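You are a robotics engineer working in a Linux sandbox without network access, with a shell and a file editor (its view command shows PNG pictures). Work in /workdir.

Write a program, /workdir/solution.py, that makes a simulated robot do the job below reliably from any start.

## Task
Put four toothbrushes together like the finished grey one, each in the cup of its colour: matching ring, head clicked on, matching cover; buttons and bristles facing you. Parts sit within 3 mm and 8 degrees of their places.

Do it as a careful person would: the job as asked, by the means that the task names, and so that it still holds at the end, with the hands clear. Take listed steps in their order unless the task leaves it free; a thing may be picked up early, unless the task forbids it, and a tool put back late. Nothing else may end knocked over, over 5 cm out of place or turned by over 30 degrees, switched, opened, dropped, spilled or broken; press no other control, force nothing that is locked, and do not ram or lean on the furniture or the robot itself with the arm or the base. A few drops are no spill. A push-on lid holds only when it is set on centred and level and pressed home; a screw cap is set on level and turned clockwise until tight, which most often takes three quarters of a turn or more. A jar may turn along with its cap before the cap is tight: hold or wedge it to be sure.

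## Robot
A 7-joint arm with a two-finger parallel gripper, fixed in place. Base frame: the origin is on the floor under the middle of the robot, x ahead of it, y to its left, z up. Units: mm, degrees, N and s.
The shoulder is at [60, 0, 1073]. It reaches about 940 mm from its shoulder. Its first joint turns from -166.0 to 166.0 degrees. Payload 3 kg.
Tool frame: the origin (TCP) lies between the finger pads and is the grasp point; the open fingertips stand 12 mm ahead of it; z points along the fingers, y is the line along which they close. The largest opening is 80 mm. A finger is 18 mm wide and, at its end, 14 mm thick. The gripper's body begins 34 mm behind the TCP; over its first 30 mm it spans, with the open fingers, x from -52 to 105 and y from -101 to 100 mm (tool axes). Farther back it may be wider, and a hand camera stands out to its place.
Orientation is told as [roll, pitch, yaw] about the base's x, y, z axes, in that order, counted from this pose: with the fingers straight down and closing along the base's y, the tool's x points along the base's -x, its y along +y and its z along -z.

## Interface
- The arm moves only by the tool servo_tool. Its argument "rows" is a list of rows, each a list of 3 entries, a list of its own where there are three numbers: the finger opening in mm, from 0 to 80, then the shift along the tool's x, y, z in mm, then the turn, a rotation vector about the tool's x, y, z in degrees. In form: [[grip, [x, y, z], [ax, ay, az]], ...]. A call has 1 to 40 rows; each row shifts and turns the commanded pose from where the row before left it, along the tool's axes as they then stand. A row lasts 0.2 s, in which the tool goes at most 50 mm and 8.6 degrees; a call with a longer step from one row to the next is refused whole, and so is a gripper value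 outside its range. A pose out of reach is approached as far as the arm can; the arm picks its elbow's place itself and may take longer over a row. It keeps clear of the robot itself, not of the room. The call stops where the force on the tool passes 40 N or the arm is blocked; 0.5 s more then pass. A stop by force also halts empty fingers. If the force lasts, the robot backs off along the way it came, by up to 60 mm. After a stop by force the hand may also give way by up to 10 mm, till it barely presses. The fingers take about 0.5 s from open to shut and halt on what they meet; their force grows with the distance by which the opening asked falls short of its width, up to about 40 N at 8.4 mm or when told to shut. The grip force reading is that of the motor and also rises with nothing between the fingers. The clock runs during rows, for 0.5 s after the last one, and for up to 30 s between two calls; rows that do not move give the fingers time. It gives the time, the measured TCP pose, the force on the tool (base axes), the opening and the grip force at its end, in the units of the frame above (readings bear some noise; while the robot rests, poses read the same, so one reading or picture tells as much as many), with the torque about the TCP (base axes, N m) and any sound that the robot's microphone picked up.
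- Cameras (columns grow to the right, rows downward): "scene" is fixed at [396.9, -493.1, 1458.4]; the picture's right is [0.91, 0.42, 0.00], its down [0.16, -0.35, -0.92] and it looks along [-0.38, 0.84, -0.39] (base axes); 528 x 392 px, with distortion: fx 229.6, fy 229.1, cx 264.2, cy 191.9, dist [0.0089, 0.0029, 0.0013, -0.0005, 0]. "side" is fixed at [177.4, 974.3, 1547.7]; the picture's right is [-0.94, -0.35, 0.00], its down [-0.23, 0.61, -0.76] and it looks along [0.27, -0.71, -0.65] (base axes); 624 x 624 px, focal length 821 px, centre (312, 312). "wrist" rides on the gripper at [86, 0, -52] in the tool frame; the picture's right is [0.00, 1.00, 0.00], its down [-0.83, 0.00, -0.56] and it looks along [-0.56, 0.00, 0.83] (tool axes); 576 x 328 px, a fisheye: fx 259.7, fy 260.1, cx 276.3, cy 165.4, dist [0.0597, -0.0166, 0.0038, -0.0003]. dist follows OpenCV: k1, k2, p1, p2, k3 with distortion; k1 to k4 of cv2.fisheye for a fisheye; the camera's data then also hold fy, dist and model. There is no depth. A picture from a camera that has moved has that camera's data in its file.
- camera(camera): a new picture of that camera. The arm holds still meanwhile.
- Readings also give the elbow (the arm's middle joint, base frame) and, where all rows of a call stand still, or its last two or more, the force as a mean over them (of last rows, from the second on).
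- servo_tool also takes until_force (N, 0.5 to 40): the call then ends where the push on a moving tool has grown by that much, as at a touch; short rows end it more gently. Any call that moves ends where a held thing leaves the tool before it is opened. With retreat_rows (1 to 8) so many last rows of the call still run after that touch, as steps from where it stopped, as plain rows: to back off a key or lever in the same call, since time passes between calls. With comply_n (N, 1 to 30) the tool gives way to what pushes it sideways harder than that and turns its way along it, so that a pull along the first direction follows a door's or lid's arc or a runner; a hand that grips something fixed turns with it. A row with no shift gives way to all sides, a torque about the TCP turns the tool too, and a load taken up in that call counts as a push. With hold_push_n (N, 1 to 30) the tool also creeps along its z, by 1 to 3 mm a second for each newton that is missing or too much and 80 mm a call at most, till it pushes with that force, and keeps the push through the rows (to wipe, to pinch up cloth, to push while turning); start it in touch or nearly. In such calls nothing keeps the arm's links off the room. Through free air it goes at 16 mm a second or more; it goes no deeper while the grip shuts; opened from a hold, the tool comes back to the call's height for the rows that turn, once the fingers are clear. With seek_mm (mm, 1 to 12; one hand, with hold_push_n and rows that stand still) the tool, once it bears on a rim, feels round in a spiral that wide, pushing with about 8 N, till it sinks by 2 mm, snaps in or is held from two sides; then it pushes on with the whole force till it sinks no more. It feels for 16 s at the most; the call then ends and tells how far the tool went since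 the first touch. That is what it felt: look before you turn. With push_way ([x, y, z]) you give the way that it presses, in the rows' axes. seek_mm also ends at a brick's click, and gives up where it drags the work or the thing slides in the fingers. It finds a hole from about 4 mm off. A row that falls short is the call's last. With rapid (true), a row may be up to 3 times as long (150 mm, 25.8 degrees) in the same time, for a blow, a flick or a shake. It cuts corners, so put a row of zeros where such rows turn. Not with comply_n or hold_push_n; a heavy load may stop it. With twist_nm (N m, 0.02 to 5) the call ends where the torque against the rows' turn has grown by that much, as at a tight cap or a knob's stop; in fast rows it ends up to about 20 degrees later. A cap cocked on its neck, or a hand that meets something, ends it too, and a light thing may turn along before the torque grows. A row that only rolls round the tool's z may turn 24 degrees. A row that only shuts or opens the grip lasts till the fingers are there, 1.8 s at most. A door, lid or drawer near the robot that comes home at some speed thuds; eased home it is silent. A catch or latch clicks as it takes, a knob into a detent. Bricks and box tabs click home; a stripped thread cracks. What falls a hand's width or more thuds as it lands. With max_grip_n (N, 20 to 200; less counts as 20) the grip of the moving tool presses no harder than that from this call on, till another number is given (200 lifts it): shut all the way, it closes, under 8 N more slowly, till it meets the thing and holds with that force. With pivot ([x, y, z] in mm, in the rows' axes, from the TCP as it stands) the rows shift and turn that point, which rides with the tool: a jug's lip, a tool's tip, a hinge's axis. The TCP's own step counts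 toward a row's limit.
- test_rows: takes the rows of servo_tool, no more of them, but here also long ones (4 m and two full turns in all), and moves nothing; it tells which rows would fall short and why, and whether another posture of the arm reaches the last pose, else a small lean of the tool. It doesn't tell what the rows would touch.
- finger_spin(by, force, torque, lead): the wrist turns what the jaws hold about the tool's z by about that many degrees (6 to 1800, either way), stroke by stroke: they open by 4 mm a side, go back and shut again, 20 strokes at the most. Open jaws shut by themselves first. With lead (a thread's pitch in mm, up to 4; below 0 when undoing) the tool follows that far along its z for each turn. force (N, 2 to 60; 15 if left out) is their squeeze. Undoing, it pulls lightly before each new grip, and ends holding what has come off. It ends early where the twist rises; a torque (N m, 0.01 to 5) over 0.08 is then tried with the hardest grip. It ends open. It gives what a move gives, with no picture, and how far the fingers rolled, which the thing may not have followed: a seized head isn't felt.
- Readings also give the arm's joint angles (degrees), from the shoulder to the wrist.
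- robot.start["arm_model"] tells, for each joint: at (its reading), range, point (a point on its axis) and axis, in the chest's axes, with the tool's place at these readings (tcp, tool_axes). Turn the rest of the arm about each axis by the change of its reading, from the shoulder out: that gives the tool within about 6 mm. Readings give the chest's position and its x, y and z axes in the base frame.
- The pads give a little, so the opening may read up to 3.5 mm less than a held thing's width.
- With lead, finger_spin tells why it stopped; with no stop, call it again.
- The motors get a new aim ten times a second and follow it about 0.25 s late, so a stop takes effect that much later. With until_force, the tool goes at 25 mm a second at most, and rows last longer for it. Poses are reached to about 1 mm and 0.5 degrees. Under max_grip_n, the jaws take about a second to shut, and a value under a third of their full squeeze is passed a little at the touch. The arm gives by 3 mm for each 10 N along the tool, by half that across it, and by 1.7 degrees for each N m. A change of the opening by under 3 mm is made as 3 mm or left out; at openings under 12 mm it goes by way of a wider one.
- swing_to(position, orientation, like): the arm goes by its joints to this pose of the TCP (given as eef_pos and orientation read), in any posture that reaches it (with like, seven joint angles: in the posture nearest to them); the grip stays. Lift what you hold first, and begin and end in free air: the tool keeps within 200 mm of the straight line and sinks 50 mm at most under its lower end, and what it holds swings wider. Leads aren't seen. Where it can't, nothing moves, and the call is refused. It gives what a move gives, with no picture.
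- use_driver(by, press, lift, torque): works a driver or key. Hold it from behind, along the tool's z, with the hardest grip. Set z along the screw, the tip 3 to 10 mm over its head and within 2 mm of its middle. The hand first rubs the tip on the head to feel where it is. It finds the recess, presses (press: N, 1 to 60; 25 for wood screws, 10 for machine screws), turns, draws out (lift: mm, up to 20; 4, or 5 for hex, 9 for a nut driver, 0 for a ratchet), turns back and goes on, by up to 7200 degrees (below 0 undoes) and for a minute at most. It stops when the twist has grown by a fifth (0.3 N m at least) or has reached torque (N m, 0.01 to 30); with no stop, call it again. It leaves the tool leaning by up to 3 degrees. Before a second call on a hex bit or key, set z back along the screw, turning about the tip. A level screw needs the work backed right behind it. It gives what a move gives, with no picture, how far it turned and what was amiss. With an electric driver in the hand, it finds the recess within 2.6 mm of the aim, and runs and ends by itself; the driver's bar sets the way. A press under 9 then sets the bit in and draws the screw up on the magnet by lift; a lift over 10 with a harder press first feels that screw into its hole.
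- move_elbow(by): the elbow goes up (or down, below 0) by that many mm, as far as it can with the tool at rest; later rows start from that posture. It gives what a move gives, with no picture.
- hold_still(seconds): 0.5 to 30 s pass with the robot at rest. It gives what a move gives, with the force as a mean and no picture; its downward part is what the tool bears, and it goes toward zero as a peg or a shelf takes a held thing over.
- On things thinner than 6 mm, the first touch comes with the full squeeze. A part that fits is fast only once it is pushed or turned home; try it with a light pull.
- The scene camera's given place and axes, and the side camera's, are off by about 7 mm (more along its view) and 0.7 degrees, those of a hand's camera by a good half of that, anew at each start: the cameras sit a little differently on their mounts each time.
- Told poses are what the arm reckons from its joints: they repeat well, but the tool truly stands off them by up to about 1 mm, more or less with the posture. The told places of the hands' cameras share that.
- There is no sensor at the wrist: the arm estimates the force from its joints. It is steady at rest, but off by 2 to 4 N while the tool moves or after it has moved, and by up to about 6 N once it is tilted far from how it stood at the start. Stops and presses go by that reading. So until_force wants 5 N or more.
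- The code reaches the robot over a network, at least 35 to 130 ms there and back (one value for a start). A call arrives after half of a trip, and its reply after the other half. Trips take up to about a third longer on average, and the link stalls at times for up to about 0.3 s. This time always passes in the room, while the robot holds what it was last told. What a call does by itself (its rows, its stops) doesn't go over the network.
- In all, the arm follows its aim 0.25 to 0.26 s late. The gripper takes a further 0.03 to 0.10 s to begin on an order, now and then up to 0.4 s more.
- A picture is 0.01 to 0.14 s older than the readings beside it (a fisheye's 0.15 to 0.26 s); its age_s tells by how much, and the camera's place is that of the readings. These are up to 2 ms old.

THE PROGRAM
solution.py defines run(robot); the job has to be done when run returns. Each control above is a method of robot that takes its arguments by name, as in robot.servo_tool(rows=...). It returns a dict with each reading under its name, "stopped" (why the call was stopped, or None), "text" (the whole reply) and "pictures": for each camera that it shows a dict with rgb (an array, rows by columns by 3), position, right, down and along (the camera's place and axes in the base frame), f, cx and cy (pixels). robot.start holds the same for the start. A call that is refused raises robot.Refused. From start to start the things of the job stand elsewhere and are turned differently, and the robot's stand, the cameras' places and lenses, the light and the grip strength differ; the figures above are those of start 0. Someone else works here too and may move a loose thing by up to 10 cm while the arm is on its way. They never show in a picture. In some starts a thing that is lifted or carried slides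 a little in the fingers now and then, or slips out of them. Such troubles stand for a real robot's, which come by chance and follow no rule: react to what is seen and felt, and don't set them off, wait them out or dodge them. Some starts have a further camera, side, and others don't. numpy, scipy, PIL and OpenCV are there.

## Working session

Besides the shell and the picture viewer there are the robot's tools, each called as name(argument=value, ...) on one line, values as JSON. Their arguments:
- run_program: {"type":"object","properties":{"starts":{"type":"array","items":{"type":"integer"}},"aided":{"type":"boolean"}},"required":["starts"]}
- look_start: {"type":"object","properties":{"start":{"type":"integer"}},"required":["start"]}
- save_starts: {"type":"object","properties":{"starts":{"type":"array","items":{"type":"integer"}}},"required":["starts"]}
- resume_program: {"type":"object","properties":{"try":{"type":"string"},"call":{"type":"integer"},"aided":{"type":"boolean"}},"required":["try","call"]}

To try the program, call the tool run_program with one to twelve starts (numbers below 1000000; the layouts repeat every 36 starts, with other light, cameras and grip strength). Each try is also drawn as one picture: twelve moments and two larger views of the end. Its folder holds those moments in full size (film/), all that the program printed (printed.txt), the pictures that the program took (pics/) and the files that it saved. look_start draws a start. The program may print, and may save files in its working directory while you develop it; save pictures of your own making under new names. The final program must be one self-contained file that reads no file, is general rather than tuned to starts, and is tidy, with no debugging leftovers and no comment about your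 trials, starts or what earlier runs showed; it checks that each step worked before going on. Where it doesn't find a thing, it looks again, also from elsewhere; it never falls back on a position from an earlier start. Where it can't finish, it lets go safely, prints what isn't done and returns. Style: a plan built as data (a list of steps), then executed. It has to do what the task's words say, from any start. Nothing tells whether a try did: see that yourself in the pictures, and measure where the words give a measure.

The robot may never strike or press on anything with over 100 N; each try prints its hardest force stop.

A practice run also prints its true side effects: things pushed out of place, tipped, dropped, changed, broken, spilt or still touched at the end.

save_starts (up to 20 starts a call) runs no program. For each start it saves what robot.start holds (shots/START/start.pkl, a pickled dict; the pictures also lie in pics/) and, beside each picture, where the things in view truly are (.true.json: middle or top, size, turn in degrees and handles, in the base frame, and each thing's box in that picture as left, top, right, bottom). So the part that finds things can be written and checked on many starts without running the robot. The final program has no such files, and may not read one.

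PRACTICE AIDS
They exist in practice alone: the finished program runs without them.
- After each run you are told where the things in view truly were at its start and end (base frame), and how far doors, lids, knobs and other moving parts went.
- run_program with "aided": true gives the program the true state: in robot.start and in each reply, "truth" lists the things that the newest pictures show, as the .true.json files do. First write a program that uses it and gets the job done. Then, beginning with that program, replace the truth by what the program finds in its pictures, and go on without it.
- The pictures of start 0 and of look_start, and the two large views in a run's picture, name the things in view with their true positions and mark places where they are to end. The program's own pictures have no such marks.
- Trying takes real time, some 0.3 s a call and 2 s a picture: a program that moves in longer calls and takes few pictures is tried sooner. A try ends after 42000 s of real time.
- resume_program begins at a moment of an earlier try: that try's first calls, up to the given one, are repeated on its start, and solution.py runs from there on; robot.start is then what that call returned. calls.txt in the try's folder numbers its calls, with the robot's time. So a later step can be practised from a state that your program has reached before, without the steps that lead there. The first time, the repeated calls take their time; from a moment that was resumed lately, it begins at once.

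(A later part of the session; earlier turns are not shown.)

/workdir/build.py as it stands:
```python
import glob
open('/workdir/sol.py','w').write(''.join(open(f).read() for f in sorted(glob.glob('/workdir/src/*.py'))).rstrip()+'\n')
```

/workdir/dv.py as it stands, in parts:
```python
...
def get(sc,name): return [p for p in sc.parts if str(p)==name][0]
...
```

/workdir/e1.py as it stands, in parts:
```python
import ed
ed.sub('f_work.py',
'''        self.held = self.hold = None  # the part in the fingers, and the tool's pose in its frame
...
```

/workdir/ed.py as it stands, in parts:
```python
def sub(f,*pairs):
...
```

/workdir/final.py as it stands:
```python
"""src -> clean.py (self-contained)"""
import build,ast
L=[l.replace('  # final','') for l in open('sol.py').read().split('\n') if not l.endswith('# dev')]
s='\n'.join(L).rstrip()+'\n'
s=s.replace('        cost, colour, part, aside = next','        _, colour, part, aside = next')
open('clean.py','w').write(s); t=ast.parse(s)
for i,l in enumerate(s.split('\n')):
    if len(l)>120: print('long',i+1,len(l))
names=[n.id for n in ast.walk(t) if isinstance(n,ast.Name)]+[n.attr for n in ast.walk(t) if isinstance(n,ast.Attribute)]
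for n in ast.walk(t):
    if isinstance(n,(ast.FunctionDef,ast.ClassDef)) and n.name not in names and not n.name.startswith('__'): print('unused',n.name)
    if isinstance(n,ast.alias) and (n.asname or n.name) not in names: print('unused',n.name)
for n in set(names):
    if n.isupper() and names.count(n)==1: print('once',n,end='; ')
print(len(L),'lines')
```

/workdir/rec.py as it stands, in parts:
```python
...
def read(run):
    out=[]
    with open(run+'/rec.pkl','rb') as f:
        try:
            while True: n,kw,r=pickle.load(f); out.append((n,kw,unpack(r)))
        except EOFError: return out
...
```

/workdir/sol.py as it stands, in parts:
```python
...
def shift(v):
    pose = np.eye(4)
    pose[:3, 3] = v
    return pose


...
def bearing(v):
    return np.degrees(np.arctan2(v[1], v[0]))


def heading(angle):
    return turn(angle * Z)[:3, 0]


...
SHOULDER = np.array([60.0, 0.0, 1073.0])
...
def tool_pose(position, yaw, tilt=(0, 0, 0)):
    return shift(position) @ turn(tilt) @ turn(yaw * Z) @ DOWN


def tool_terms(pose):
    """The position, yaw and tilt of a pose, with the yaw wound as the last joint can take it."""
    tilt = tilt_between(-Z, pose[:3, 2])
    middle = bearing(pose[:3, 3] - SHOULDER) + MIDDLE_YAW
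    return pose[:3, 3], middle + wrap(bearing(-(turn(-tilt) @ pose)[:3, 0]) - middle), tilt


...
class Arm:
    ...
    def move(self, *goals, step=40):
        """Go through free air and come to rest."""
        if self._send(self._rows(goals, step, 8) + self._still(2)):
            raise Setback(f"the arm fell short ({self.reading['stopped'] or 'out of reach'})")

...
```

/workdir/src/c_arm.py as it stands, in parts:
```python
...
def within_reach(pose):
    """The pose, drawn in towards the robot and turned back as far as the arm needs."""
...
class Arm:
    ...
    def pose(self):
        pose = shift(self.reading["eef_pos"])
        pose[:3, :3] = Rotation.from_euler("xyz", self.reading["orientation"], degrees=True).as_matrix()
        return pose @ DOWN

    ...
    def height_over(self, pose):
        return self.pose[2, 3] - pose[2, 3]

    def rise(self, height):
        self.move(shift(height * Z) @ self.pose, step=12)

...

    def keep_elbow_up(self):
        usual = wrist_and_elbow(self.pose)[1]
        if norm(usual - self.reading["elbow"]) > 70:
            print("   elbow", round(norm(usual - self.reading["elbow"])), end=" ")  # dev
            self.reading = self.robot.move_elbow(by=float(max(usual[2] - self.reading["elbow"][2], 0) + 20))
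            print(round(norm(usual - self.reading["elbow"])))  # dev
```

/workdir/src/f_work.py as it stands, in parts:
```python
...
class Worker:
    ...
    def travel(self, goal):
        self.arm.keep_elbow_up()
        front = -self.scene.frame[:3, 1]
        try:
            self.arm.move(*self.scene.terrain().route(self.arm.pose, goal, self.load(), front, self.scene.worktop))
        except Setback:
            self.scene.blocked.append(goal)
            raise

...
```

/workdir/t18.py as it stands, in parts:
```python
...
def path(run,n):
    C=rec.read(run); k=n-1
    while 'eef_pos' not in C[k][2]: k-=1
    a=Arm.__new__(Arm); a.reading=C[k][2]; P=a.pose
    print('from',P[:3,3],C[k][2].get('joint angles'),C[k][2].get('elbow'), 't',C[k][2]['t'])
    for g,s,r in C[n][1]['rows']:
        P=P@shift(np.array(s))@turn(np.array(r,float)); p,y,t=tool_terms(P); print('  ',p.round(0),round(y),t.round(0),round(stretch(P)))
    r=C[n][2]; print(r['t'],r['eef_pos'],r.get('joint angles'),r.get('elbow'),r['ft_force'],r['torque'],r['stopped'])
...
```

View /workdir/runs/031_start121/film.png

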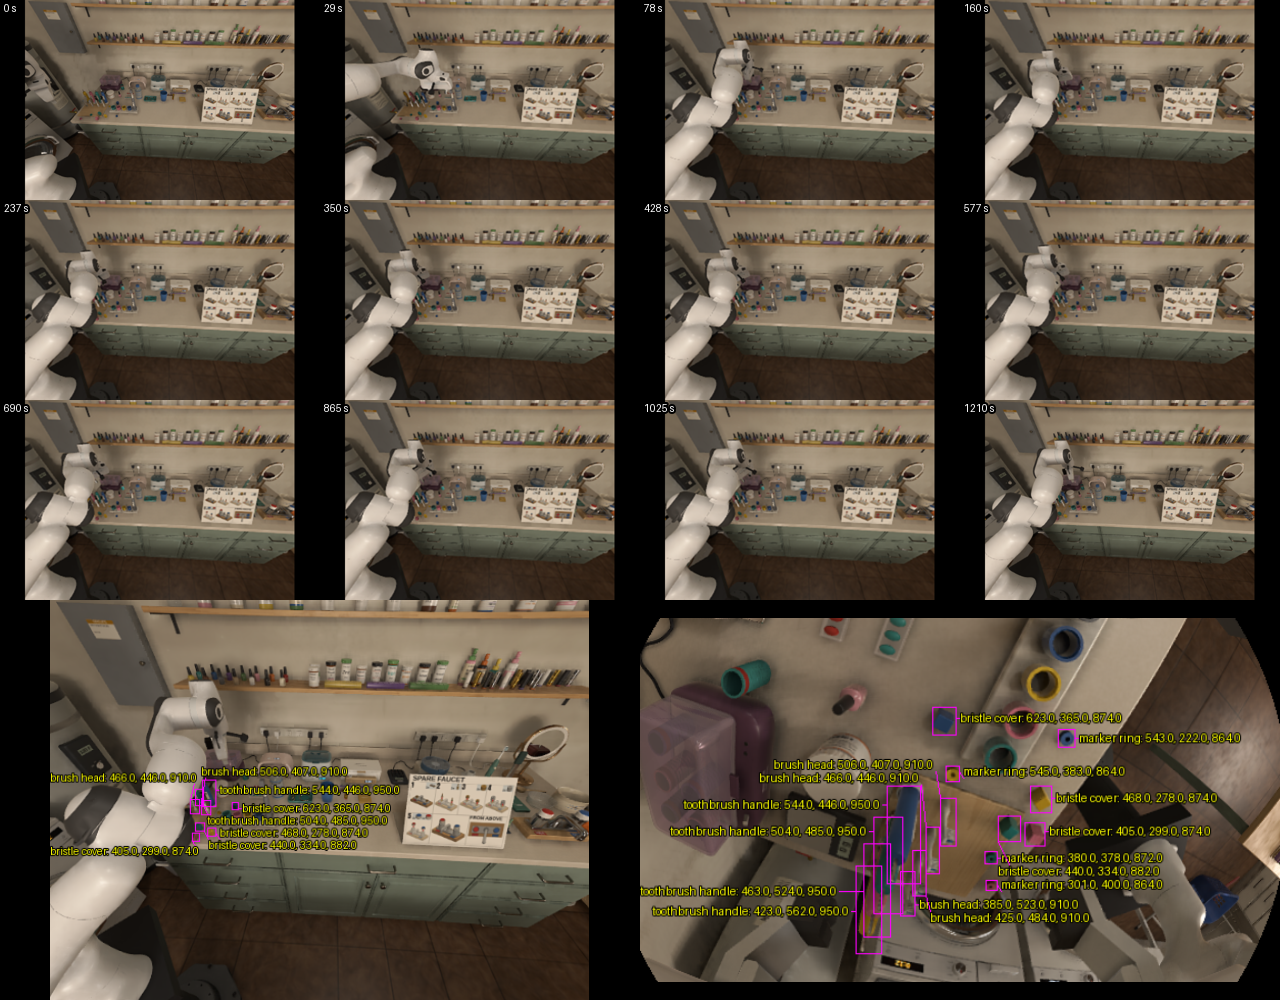

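```bash
cd /workdir && cat > t68.py <<'E'
from dv import *
import sys
for run,hi in (('031_start121',48),('029_start121',44)):
    C=rec.read('runs/'+run)
    print(run)
    for i,(n,kw,r) in enumerate(C[:hi]):
        if 'eef_pos' in r and i>22: print(i,n,kw.get('by',''),r['eef_pos'],r['orientation'],r['joint angles'] if 'joint angles' in r else r['joint_angles'],r['elbow'], [l for l in r['text'].split('\n') if 'reach' in l or 'short' in l or 'elbow went' in l])
C=rec.read('runs/031_start121'); print(C[40][2]['text']); print(C[41][2]['text']); print([j['range'] for j in C[0][2]['arm_model']['joints']] if 'joints' in C[0][2]['arm_model'] else C[0][2]['arm_model'])
E
python t68.py
```

```text
031_start121
24 servo_tool  [525.5, 392.7, 1158.6] [-0.2, -0.2, 10.8] [157.3, -23.7, -104.7, 93.9, -23.4, 80.6, 44.6] [225.9, 16.8, 1354.1] []
26 servo_tool  [447.1, 468.6, 1158.5] [0.1, 0.0, 10.7] [163.7, -38.0, -91.3, 92.9, -38.0, 86.9, 63.8] [271.0, 24.1, 1321.0] ['out of reach, approached as far as the arm can: row 4 (row 4: joint 1 at its end (1 is at the shoulder); short by 33.0 mm and 0.0 degrees)']
28 servo_tool  [446.8, 468.9, 1158.6] [0.1, 0.1, 10.3] [163.8, -37.9, -91.4, 92.8, -37.8, 86.8, 64.2] [271.0, 24.1, 1321.0] ['out of reach, approached as far as the arm can: row 1 (row 1: joint 1 at its end (1 is at the shoulder); short by 10.0 mm and 7.0 degrees)']
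30 servo_tool  [477.3, 456.9, 1159.7] [0.3, -0.2, -0.6] [163.8, -43.2, -89.8, 89.7, -43.3, 90.1, 74.3] [291.1, 19.0, 1304.2] ['out of reach, approached as far as the arm can: row 2 (row 2: joint 1 at its end (1 is at the shoulder); short by 9.0 mm and 3.0 degrees)']
32 servo_tool  [490.6, 452.0, 1160.4] [0.5, -0.3, 15.1] [163.9, -39.7, -93.7, 88.8, -39.6, 88.0, 55.2] [280.9, 21.8, 1313.2] ['out of reach, approached as far as the arm can: row 3 (row 3: joint 1 at its end (1 is at the shoulder); short by 5.0 mm and 8.0 degrees)']
34 servo_tool  [657.4, 337.1, 1159.3] [-0.4, -0.1, 124.2] [163.5, -56.4, -90.6, 68.2, -58.2, 101.0, -69.5] [335.9, 4.0, 1247.1] ['out of reach, approached as far as the arm can: row 15 (row 15: joint 1 at its end (1 is at the shoulder); short by 11.0 mm and 6.0 degrees)']
36 servo_tool  [654.0, 340.6, 1159.6] [-0.3, 0.1, 138.7] [163.7, -53.6, -93.8, 68.9, -54.6, 99.1, -84.5] [330.0, 7.0, 1256.0] ['out of reach, approached as far as the arm can: row 3 (row 3: joint 1 at its end (1 is at the shoulder); short by 5.0 mm and 8.0 degrees)']
38 servo_tool  [640.0, 353.6, 1159.0] [-0.3, 0.1, 144.6] [163.7, -53.7, -92.6, 70.8, -54.7, 98.9, -88.1] [330.0, 7.1, 1256.8] ['out of reach, approached as far as the arm can: row 1 (row 1: joint 1 at its end (1 is at the shoulder); short by 6.0 mm and 2.0 degrees)']
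41 move_elbow 96.05064271480956 [640.1, 353.9, 1159.2] [-0.3, 0.1, 144.6] [163.8, -52.4, -94.2, 70.8, -53.1, 98.0, -88.6] [327.1, 8.0, 1261.1] ['out of reach, approached as far as the arm can: row 1']
42 servo_tool  [567.8, 423.2, 1085.6] [-0.1, -0.1, 88.3] [163.8, -56.0, -92.5, 86.3, -56.0, 89.8, -19.0] [337.2, 4.9, 1246.1] ['out of reach, approached as far as the arm can: row 10 (row 10: joint 1 at its end (1 is at the shoulder); short by 7.0 mm and 3.0 degrees)']
43 move_elbow 117.945643240746 [567.5, 423.2, 1085.5] [0.0, -0.2, 88.5] [163.8, -54.9, -93.5, 86.4, -54.7, 89.0, -19.7] [334.1, 6.0, 1249.9] ['out of reach, approached as far as the arm can: row 1']
44 servo_tool  [568.5, 422.4, 1091.9] [0.0, -0.1, 88.5] [164.0, -54.6, -93.3, 85.7, -54.4, 89.6, -20.0] [332.9, 6.9, 1251.9] ['out of reach, approached as far as the arm can: row 3 (row 3: joint 1 at its end (1 is at the shoulder); short by 30.0 mm and 0.0 degrees)']
46 move_elbow 112.45735627336035 [568.6, 422.3, 1091.9] [0.0, -0.1, 88.5] [164.0, -54.6, -93.3, 85.7, -54.4, 89.6, -20.0] [332.9, 6.9, 1251.9] ['out of reach, approached as far as the arm can: row 1']
47 servo_tool  [565.3, 424.8, 1086.8] [-0.3, -0.5, 91.9] [163.5, -55.1, -92.9, 87.0, -55.1, 88.8, -22.5] [334.0, 4.9, 1249.9] ['out of reach, approached as far as the arm can: row 3 (row 3: joint 1 at its end (1 is at the shoulder); short by 9.0 mm and 4.0 degrees)']
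029_start121
24 servo_tool  [525.3, 392.6, 1157.0] [-0.1, -0.2, 10.9] [91.6, 14.5, -57.7, 94.9, 12.4, 77.4, 21.0] [126.0, 124.0, 1368.2] []
26 servo_tool  [423.8, 491.2, 1157.9] [0.4, 0.1, 10.6] [102.4, 14.3, -55.2, 94.3, 12.4, 77.5, 34.8] [100.0, 136.1, 1368.0] []
28 servo_tool  [457.7, 535.0, 1157.2] [0.0, 0.0, -38.9] [95.3, 31.0, -57.9, 77.5, 25.9, 85.3, 78.1] [111.0, 206.0, 1321.0] []
30 servo_tool  [580.7, 417.6, 1158.0] [0.0, -0.1, -38.9] [81.1, 31.7, -59.0, 77.1, 26.8, 85.8, 63.1] [161.1, 189.0, 1320.0] []
32 servo_tool  [576.5, 420.1, 1158.8] [-0.1, 0.3, 130.5] [65.1, 22.9, -33.3, 78.4, 12.2, 82.2, -98.3] [180.0, 149.9, 1337.0] []
34 servo_tool  [669.3, 331.7, 1156.3] [0.0, -0.2, 131.1] [51.2, 30.1, -33.0, 68.3, 16.0, 86.0, -110.4] [232.0, 142.0, 1312.0] []
36 servo_tool  [633.7, 366.5, 1157.7] [0.2, -0.1, -154.1] [48.7, 24.9, -21.6, 73.2, 8.8, 83.7, -178.0] [217.0, 132.0, 1326.9] []
38 servo_tool  [496.2, 497.7, 1158.4] [-0.3, 0.1, -154.2] [63.4, 19.8, -18.3, 80.2, 6.4, 80.8, -160.7] [163.9, 150.1, 1344.0] []
41 servo_tool  [545.7, 446.0, 1061.7] [0.0, 0.1, 71.7] [73.2, 24.0, -36.6, 92.4, 15.1, 68.7, -38.3] [162.0, 166.9, 1335.2] []
43 servo_tool  [544.0, 445.6, 1050.8] [0.0, -10.2, 1.2] [89.7, 24.1, -51.8, 102.0, 14.9, 55.3, 32.8] [126.1, 175.3, 1339.8] []
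every row is in reach
t: 78.7
eef_pos: [640.1, 353.9, 1159.2]
orientation: [-0.3, 0.1, 144.6]
ft_force: [0.4, -1.9, -0.5]
torque: [0.04, -0.05, -0.02]
gripper_width: 80.0
grasp_force: 0.1
joint angles: [163.8, -52.4, -94.2, 70.8, -53.1, 98.0, -88.6]
elbow: [327.1, 8.0, 1261.1]
out of reach, approached as far as the arm can: row 1
chest position: [0.1, 0.1, 1072.9]
chest axes: [[1.0, 0.0, 0.0], [0.0, 1.0, 0.0], [0.0, 0.0, 1.0]]
{'at': [68.25, -34.26, -8.8, 134.64, -5.0, 79.3, 61.98], 'range': [[-164.0, 164.0], [-99.0, 99.0], [-164.0, 164.0], [6.0, 174.0], [-164.0, 164.0], [-33.0, 179.0], [-209.0, 119.0]], 'point': [[60.0, 0.0, 0.0], [60.0, 0.0, 0.0], [-5.9, -165.2, 261.2], [30.8, -107.3, 307.1], [222.1, 235.5, 316.8], [222.1, 235.5, 316.8], [263.6, 313.2, 209.9]], 'axis': [[0.0, 0.0, 1.0], [-0.9288, 0.3706, 0.0], [-0.2086, -0.5229, 0.8265], [-0.871, 0.4837, 0.0861], [0.4631, 0.8668, -0.1849], [-0.882, 0.4713, 0.0004], [0.0, 0.0008, -1.0]], 'slides': [False, False, False, False, False, False, False], 'tcp': [263.6, 313.3, 109.9], 'tool_axes': [[-1.0, 0.0016, 0.0001], [0.0016, 1.0, 0.0008], [0.0, 0.0008, -1.0]]}
```

```bash
cd /workdir && cat > t68.py <<'E'
from dv import *
for run,hi in (('031_start121',25),('029_start121',25)):
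    C=rec.read('runs/'+run)
    print(run)
    for i,(n,kw,r) in enumerate(C[:hi]):
        if 'eef_pos' in r: print(i,r['eef_pos'],r['orientation'][2],r['joint angles'],r['elbow'])
out=[]
for run in sorted(glob.glob('runs/0[123]*_start*')):
    try: C=rec.read(run)
    except Exception: continue
    J=np.array([[i]+r['joint angles'] for i,(n,kw,r) in enumerate(C) if 'joint angles' in r])
    if len(J)<20: continue
    k=abs(J[:,3]).argmax()
    out.append((abs(J[k,3]),run[5:],J[k].round().tolist(),J[:,1].max()))
out.sort(reverse=True)
print(len(out))
for o in out[:22]: print(o)
print(np.percentile([o[0] for o in out],[10,50,90]))
E
python t68.py
```

```text
031_start121
0 [263.5, 313.6, 1182.7] -0.1 [68.2, -34.3, -8.8, 134.6, -5.0, 79.3, 62.0] [30.8, -107.0, 1380.1]
1 [263.6, 313.3, 1193.3] -0.1 [68.1, -34.2, -8.6, 133.1, -4.8, 80.8, 61.9] [29.9, -106.9, 1379.9]
2 [263.6, 313.4, 1193.1] 12.1 [70.3, -34.4, -10.2, 133.1, -5.8, 80.9, 50.6] [35.9, -110.1, 1380.1]
4 [263.3, 314.1, 1192.8] 101.7 [90.8, -38.0, -25.3, 132.6, -15.4, 83.1, -29.3] [97.0, -135.0, 1368.2]
6 [636.7, 90.8, 1192.9] 48.8 [76.3, 11.2, -73.5, 95.8, 11.0, 81.0, -47.4] [156.9, 62.9, 1378.0]
8 [530.8, 182.0, 1192.9] 21.3 [83.4, -19.3, -54.0, 111.8, -15.6, 80.2, 12.4] [119.9, -66.0, 1386.9]
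10 [547.0, 320.0, 1192.2] -6.4 [83.5, 5.6, -52.7, 96.3, 4.5, 80.2, 36.6] [134.0, 72.9, 1382.9]
12 [294.7, 430.0, 1159.1] 45.7 [103.4, -16.4, -37.7, 119.4, -10.4, 74.1, 24.2] [115.1, -14.0, 1395.2]
14 [396.3, 330.6, 1157.7] 45.7 [96.4, -23.5, -44.8, 122.5, -16.8, 75.4, 12.8] [126.0, -65.1, 1386.2]
16 [496.1, 234.8, 1158.3] 45.9 [93.3, -23.4, -56.3, 118.0, -19.8, 76.4, -1.7] [133.1, -78.8, 1381.1]
18 [597.4, 136.4, 1158.3] 45.9 [102.1, -13.7, -81.3, 106.8, -14.0, 75.8, -21.4] [153.0, -45.1, 1383.0]
20 [654.7, 267.5, 1157.9] 81.0 [153.0, -34.4, -109.1, 81.5, -32.3, 86.4, -38.5] [274.0, -22.1, 1319.0]
22 [553.7, 365.1, 1158.6] 80.9 [153.9, -27.3, -102.7, 92.4, -26.8, 82.0, -27.3] [240.1, 1.0, 1344.8]
24 [525.5, 392.7, 1158.6] 10.8 [157.3, -23.7, -104.7, 93.9, -23.4, 80.6, 44.6] [225.9, 16.8, 1354.1]
029_start121
0 [263.5, 313.6, 1182.7] -0.1 [68.2, -34.3, -8.8, 134.6, -5.0, 79.3, 62.0] [30.8, -107.0, 1380.1]
1 [263.6, 313.3, 1193.3] -0.1 [68.1, -34.2, -8.6, 133.1, -4.8, 80.8, 61.9] [29.9, -106.9, 1379.9]
2 [263.6, 313.4, 1193.1] 12.1 [70.3, -34.4, -10.2, 133.1, -5.8, 80.9, 50.6] [35.9, -110.1, 1380.1]
4 [263.6, 313.6, 1192.8] 101.8 [91.1, -38.1, -25.5, 132.6, -15.6, 83.1, -29.4] [98.0, -136.1, 1368.1]
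6 [566.7, 156.6, 1192.8] 58.3 [81.1, -12.4, -58.3, 107.5, -10.6, 79.0, -32.9] [124.9, -35.8, 1390.9]
8 [449.5, 230.2, 1193.3] 30.3 [75.9, -25.6, -37.4, 120.8, -15.3, 80.6, 13.7] [90.1, -86.9, 1385.9]
10 [441.0, 368.2, 1192.6] 3.1 [76.3, -7.0, -30.4, 107.5, -3.7, 78.6, 43.7] [107.9, 22.0, 1394.9]
12 [294.5, 428.6, 1158.3] 46.2 [87.5, -14.4, -23.8, 120.1, -5.8, 73.0, 19.9] [92.8, -7.0, 1398.0]
14 [395.5, 330.3, 1157.7] 45.8 [81.6, -19.6, -32.5, 123.2, -11.1, 73.7, 7.9] [98.1, -46.0, 1394.0]
16 [495.6, 232.3, 1157.9] 45.9 [77.0, -17.4, -43.7, 119.0, -12.4, 74.1, -7.8] [107.1, -49.9, 1392.1]
18 [598.5, 134.7, 1157.3] 45.9 [72.3, -2.6, -57.2, 107.4, -2.3, 73.9, -30.2] [135.0, 8.0, 1391.0]
20 [655.7, 265.4, 1156.4] 81.1 [63.7, 24.3, -50.5, 82.3, 18.5, 82.3, -67.9] [196.0, 130.9, 1339.0]
22 [554.3, 364.2, 1158.1] 81.0 [80.9, 14.2, -50.3, 93.1, 11.1, 78.2, -51.9] [143.0, 117.1, 1365.9]
24 [525.3, 392.6, 1157.0] 10.9 [91.6, 14.5, -57.7, 94.9, 12.4, 77.4, 21.0] [126.0, 124.0, 1368.2]
92
(127.4, '019_start11', [405.0, -55.0, 19.0, 127.0, 117.0, -15.0, 75.0, 33.0], 148.9)
(125.5, '015_start9', [733.0, -84.0, -5.0, 126.0, 110.0, -17.0, 67.0, 93.0], 81.5)
(124.1, '027_start20', [245.0, -61.0, -9.0, 124.0, 99.0, 8.0, 76.0, -28.0], 95.5)
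(119.4, '028_start11', [493.0, -48.0, 40.0, 119.0, 120.0, -34.0, 83.0, 38.0], 84.4)
(109.1, '031_start121', [20.0, 153.0, -34.0, -109.0, 82.0, -32.0, 86.0, -38.0], 164.2)
(90.7, '022_start1', [166.0, -37.0, 21.0, 91.0, 149.0, -137.0, 39.0, -34.0], 69.4)
(84.9, '026_start30', [200.0, 143.0, -41.0, -85.0, 154.0, 34.0, -14.0, -82.0], 143.0)
(78.3, '015_start7', [169.0, 114.0, 10.0, -78.0, 103.0, 10.0, 76.0, -15.0], 128.3)
(76.4, '025_start23', [265.0, 110.0, 23.0, -76.0, 95.0, 22.0, 80.0, 21.0], 124.8)
(75.8, '014_start7', [16.0, 111.0, 10.0, -76.0, 102.0, 10.0, 75.0, -15.0], 124.1)
(73.3, '028_start5', [353.0, -21.0, 22.0, 73.0, 130.0, 83.0, 16.0, -124.0], 68.9)
(73.1, '028_start35', [570.0, -8.0, 59.0, 73.0, 116.0, 51.0, -7.0, -113.0], 91.5)
(72.4, '023_start12', [477.0, -6.0, 25.0, 72.0, 92.0, -24.0, 81.0, -137.0], 90.4)
(69.1, '015_start11', [824.0, -11.0, 37.0, 69.0, 77.0, -34.0, 88.0, -150.0], 87.5)
(67.7, '029_start109', [119.0, 96.0, 13.0, -68.0, 115.0, -7.0, 50.0, 64.0], 96.9)
(66.1, '025_start28', [544.0, -0.0, 33.0, 66.0, 79.0, -30.0, 86.0, -142.0], 65.4)
(62.2, '025_start29', [252.0, 84.0, 14.0, -62.0, 99.0, 12.0, 75.0, -116.0], 112.0)
(61.8, '024_start12', [198.0, 88.0, -0.0, -62.0, 109.0, -0.0, 72.0, -19.0], 121.8)
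(60.1, '021_start0', [51.0, 6.0, 32.0, 60.0, 117.0, -36.0, 51.0, -153.0], 68.4)
(59.0, '029_start121', [30.0, 81.0, 32.0, -59.0, 77.0, 27.0, 86.0, 63.0], 102.4)
(58.3, '024_start18', [314.0, 87.0, 9.0, -58.0, 100.0, 8.0, 75.0, -108.0], 103.0)
(56.9, '020_start1', [536.0, 11.0, 30.0, 57.0, 78.0, -25.0, 85.0, -139.0], 87.2)
[34.53 48.2  75.55]
```

```bash
cd /workdir && cat > solution.py <<'E'
import sys; sys.path.insert(0,'/workdir')
from sol import *
def run(robot):
    a=Arm(robot)
    def show(tag):
        r=a.reading; print(tag,r['eef_pos'],r['orientation'][2],r['joint angles'],r['elbow'],[l for l in r['text'].split('\n') if 'reach' in l])
    def go(tag,goal):
        with suppress(Setback): a.move(goal)
        show(tag)
    show('start')
    a.reading=robot.move_elbow(by=-30); show('down')
    go('rise',shift(80*Z)@a.pose)
    p,yaw,_=tool_terms(a.pose)
    b=bearing(p-SHOULDER)
    go('in',tool_pose(SHOULDER+400*heading(b)+100*Z,b))
    a.reading=robot.move_elbow(by=100); show('up')
    a.reading=robot.move_elbow(by=100); show('up')
    go('out',tool_pose(p,yaw))
E
```

```text
(no output)
```

resume_program(try="031_start121", call=47)

```text
start 121: the program ran to its end; ended at 124 s after 6 calls; force stops 0; side effects: none; picture: runs/032_start121/film.png
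truly, at the start (base frame, mm): toothbrush handle middle [504.0, 485.0, 950.0], turned -44.0 degrees; marker ring middle [380.0, 378.0, 872.0], turned -179.0 degrees; bristle cover middle [440.0, 334.0, 882.0], turned 27.0 degrees; toothbrush handle middle [463.0, 524.0, 950.0], turned -44.0 degrees; marker ring middle [301.0, 400.0, 864.0], turned 128.0 degrees; bristle cover middle [405.0, 299.0, 874.0], turned -42.0 degrees; toothbrush handle middle [423.0, 562.0, 950.0], turned -44.0 degrees; marker ring middle [545.0, 383.0, 864.0], turned -47.0 degrees; bristle cover middle [468.0, 278.0, 874.0], turned 17.0 degrees; toothbrush handle middle [544.0, 446.0, 950.0], turned -44.0 degrees; marker ring middle [543.0, 222.0, 864.0], turned 156.0 degrees; bristle cover middle [623.0, 365.0, 874.0], turned 129.0 degrees; brush head middle [385.0, 523.0, 910.0], turned -44.0 degrees; brush head middle [425.0, 484.0, 910.0], turned -44.0 degrees; brush head middle [466.0, 446.0, 910.0], turned -44.0 degrees; brush head middle [506.0, 407.0, 910.0], turned -44.0 degrees
truly, at the end (base frame, mm): toothbrush handle middle [504.0, 485.0, 950.0], turned -44.0 degrees; marker ring middle [380.0, 378.0, 872.0], turned -179.0 degrees; bristle cover middle [440.0, 334.0, 882.0], turned 27.0 degrees; toothbrush handle middle [463.0, 524.0, 950.0], turned -44.0 degrees; marker ring middle [301.0, 400.0, 864.0], turned 128.0 degrees; bristle cover middle [405.0, 299.0, 874.0], turned -42.0 degrees; toothbrush handle middle [423.0, 562.0, 950.0], turned -44.0 degrees; marker ring middle [545.0, 383.0, 864.0], turned -47.0 degrees; bristle cover middle [468.0, 278.0, 874.0], turned 17.0 degrees; toothbrush handle middle [544.0, 446.0, 950.0], turned -44.0 degrees; marker ring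 middle [543.0, 222.0, 864.0], turned 156.0 degrees; bristle cover middle [623.0, 365.0, 874.0], turned 129.0 degrees; brush head middle [385.0, 523.0, 910.0], turned -44.0 degrees; brush head middle [425.0, 484.0, 910.0], turned -44.0 degrees; brush head middle [466.0, 446.0, 910.0], turned -44.0 degrees; brush head middle [506.0, 407.0, 910.0], turned -44.0 degrees
start [565.2, 424.9, 1086.9] 91.9 [163.5, -55.1, -92.9, 87.0, -55.1, 88.8, -22.5] [333.9, 5.1, 1249.9] ['out of reach, approached as far as the arm can: row 3 (row 3: joint 1 at its end (1 is at the shoulder); short by 9.0 mm and 4.0 degrees)']
down [565.2, 425.3, 1087.3] 91.9 [163.6, -59.3, -89.3, 86.5, -59.6, 91.8, -20.9] [343.1, 2.0, 1234.9] []
rise [565.2, 423.4, 1105.7] 91.9 [163.8, -52.4, -93.7, 85.4, -52.4, 89.3, -24.0] [326.2, 9.1, 1261.9] ['out of reach, approached as far as the arm can: row 1 (row 1: joint 1 at its end (1 is at the shoulder); short by 9.0 mm and 0.0 degrees)']
in [366.6, 257.2, 1171.5] 39.9 [109.7, -52.6, -49.0, 129.9, -36.7, 90.3, 34.4] [192.1, -184.0, 1308.1] []
up [366.2, 257.1, 1172.1] 39.9 [63.9, -31.1, -19.5, 132.5, -9.9, 77.1, 9.3] [42.0, -99.0, 1384.1] ['out of reach, approached as far as the arm can: row 1']
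up [366.3, 257.1, 1171.9] 39.9 [45.9, -29.1, -5.0, 132.7, -2.2, 76.2, 2.2] [8.0, -64.0, 1389.1] ['out of reach, approached as far as the arm can: row 1']
out [565.8, 423.2, 1105.9] 92.1 [46.3, 18.9, -7.6, 88.1, 2.5, 73.1, -53.6] [192.0, 123.1, 1345.1] []
```

```bash
cd /workdir && cp devsolution.py solution.py && cat > e2.py <<'E'
import ed
ed.sub('c_arm.py',
'''    def keep_elbow_up(self):''','''    def unwind(self):
        """An upper arm that has rolled over comes back only with the hand drawn in, high up."""
        if abs(self.reading["joint angles"][2]) > 85:
            print("   unwind", self.reading["joint angles"])  # dev
            ahead = bearing(self.pose[:3, 3] - SHOULDER)
            drawn_in = tool_pose(SHOULDER + 400 * heading(ahead) + 120 * Z, ahead)
            with suppress(Setback):
                self.rise(-self.height_over(drawn_in))
            self.move(drawn_in)
            for _ in range(2):
                self.reading = self.robot.move_elbow(by=100)

    def keep_elbow_up(self):''')
ed.sub('e_scene.py','''        with suppress(Setback):
            self.arm.move(within_reach(tool_pose(position, yaw)))''','''        with suppress(Setback):
            self.arm.unwind()
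            self.arm.keep_elbow_up()
            self.arm.move(within_reach(tool_pose(position, yaw)))''')
ed.sub('f_work.py','''        self.arm.keep_elbow_up()
''','''        if not self.held:
            self.arm.unwind()
        self.arm.keep_elbow_up()
''')
E
python e2.py && python build.py && python final.py; cat lt.sh; cat > t69.py <<'E'
from dv import *
for run in ('019_start11','027_start20','028_start11','022_start1','026_start30'):
    C=rec.read('runs/'+run)
    J=[(i,r) for i,(n,kw,r) in enumerate(C) if 'joint angles' in r]
    k=[k for k,(i,r) in enumerate(J) if abs(r['joint angles'][2])>80]
    print(run,len(k))
    for i,r in J[k[0]-2:k[0]+2]+J[k[-1]:k[-1]+2]: print('  ',i,C[i][0],r['eef_pos'],r['orientation'],np.round(r['joint angles']),r['elbow'])
E
python t69.py
```

```text
unused run
once MORPH_ELLIPSE; once BORDER_REPLICATE; once INTER_LINEAR; once MORPH_TOPHAT; 1773 lines
#!/bin/bash
# troubles only
python lg.py "$@" | awk '/^==/{print; next} {n=gsub(/short/,"s"); if(n>2 || /!!|DROP|Not done|Trace|Error|lost \[.[a-z]/ || /set_aside.*(head|handle)/) print}' | sed 's/| s \([0-9.-]*\) /\1,/g; s/the arm fell short//; s/stopped in row//' | cut -c1-230
019_start11 24
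   168 servo_tool [632.7, 244.7, 1156.2] [-0.1, 1.2, 45.5] [ 64.  16. -47.  90.  11.  80. -30.] [177.8, 102.1, 1360.2]
   171 servo_tool [431.5, 320.1, 921.3] [0.0, -0.2, -35.0] [ 79.   5. -38. 139.   5.  38.  72.] [126.8, 79.8, 1382.1]
   173 servo_tool [430.3, 318.6, 920.9] [0.1, -0.2, 120.2] [ 148.  -12. -108.  138.  -18.   39.  -67.] [179.0, 18.0, 1377.1]
   175 servo_tool [435.1, 311.1, 928.8] [0.0, -15.0, 120.3] [134. -16. -98. 140.  -2.  36. -84.] [188.0, -15.0, 1372.9]
   431 servo_tool [465.8, 527.7, 1158.2] [0.0, 0.0, -155.2] [   1.   54.   90.   75.  -54.   98. -126.] [312.0, 88.1, 1261.0]
   433 move_elbow [465.8, 527.8, 1157.7] [0.0, -0.1, -155.1] [  28.   23.   31.   78.  -12.   82. -146.] [205.0, 125.9, 1336.8]
027_start20 17
   229 servo_tool [274.6, 547.4, 882.9] [0.0, 31.1, 180.0] [ 92.  22. -20. 123. -42.  35. -70.] [80.1, 193.2, 1336.1]
   230 servo_tool [274.7, 547.1, 931.6] [0.0, 31.2, -180.0] [ 92.  16. -18. 123. -41.  40. -74.] [81.0, 165.1, 1354.1]
   232 servo_tool [293.4, 544.0, 1003.7] [-0.4, -59.8, 90.4] [-13.  56.  89. 141.  38. -29. -90.] [334.8, 22.1, 1248.0]
   234 servo_tool [293.0, 544.1, 954.5] [0.7, -60.2, 89.4] [ -9.  62.  81. 142.  25. -32. -85.] [353.1, 34.1, 1212.0]
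   252 servo_tool [532.0, 263.9, 1157.9] [-0.1, 0.0, 45.1] [-68.  19. 106. 110. -19.  76.  -2.] [164.8, -46.0, 1379.0]
   254 servo_tool [589.8, 394.3, 1158.3] [-0.1, 0.0, 80.1] [-12.  35.  68.  79. -32.  87. -26.] [277.1, 34.1, 1315.1]
028_start11 13
   488 servo_tool [351.7, 535.0, 990.3] [0.7, -59.7, 89.4] [-16.  47.  75. 140.  -4. -19. -51.] [317.0, 9.0, 1273.8]
   489 move_elbow [351.7, 535.5, 990.7] [0.8, -59.6, 89.1] [  4.  31.  44. 131. -60. -28.  12.] [270.1, 70.0, 1313.0]
   490 servo_tool [351.8, 534.6, 1158.5] [0.0, 0.0, 89.9] [ -5.  37.  88.  93. -37.  86.  -5.] [258.9, 65.9, 1324.0]
   491 servo_tool [239.5, 483.7, 1157.8] [-0.1, 0.2, 44.9] [-32.  27. 113. 114. -25.  78.  44.] [195.9, 5.9, 1369.8]
   517 servo_tool [440.8, 552.3, 1157.3] [0.1, 0.0, -154.9] [   6.   58.   94.   73.  -61.  102. -122.] [316.1, 109.9, 1243.0]
   519 move_elbow [440.7, 552.3, 1157.7] [0.1, 0.0, -154.9] [  30.   24.   33.   77.  -13.   83. -143.] [203.0, 136.0, 1333.0]
022_start1 3
   163 servo_tool [510.4, 408.1, 878.6] [-0.5, -19.4, 151.1] [  48.   29.  -11.  108.   28.   55. -132.] [222.2, 154.9, 1311.2]
   164 servo_tool [509.9, 408.4, 928.4] [-0.5, -19.4, 151.1] [  48.   24.  -11.  107.   26.   60. -129.] [208.0, 138.9, 1328.0]
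   166 servo_tool [353.6, 407.5, 936.3] [-15.9, 55.3, -162.9] [ -37.   21.   91.  149. -137.   39.  -34.] [198.1, -1.1, 1369.1]
   168 servo_tool [353.0, 407.9, 885.3] [-15.8, 55.2, -163.4] [ -21.   28.   73.  149. -143.   48.  -32.] [246.1, 14.2, 1341.0]
   172 move_elbow [353.2, 407.8, 934.9] [-15.9, 55.2, -163.4] [ -34.    9.   89.  147. -138.   32.  -24.] [150.1, 38.2, 1385.1]
   173 servo_tool [467.0, 505.0, 1061.1] [-0.2, -0.1, 49.9] [  1.  32.  62.  95. -30.  72.  19.] [258.2, 76.9, 1320.9]
026_start30 2
   196 servo_tool [310.6, 474.4, 933.9] [-0.1, 41.3, 149.3] [ 84.  16. -12. 122. -43.  62. -49.] [92.0, 162.1, 1355.0]
   198 servo_tool [329.9, 435.8, 1024.0] [0.2, -49.7, 90.1] [130. -34. -71. 153.  37.  -4. -78.] [218.0, -67.2, 1351.0]
   200 servo_tool [330.2, 436.0, 974.9] [0.1, -50.2, 89.6] [143. -41. -85. 154.  34. -14. -82.] [272.1, -57.1, 1315.1]
   201 servo_tool [330.2, 436.0, 974.9] [0.1, -50.2, 89.6] [143. -41. -85. 154.  34. -14. -82.] [272.1, -57.1, 1315.1]
   201 servo_tool [330.2, 436.0, 974.9] [0.1, -50.2, 89.6] [143. -41. -85. 154.  34. -14. -82.] [272.1, -57.1, 1315.1]
   202 servo_tool [330.5, 435.7, 1025.4] [0.1, -50.2, 89.6] [130. -34. -71. 153.  36.  -5. -76.] [221.0, -69.1, 1349.1]
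```

```bash
cd /workdir && cp clean.py solution.py && mkdir -p bak/src033 && cp src/*.py bak/src033/ && grep -n "print" solution.py
```

```text
1753:            print("Setback in", action.__name__.replace("_", " "), *arguments[:1], "-", trouble)
1761:        print("Not done: the parts were not found.")
1772:        print(f"Not done: {fault}.")
```

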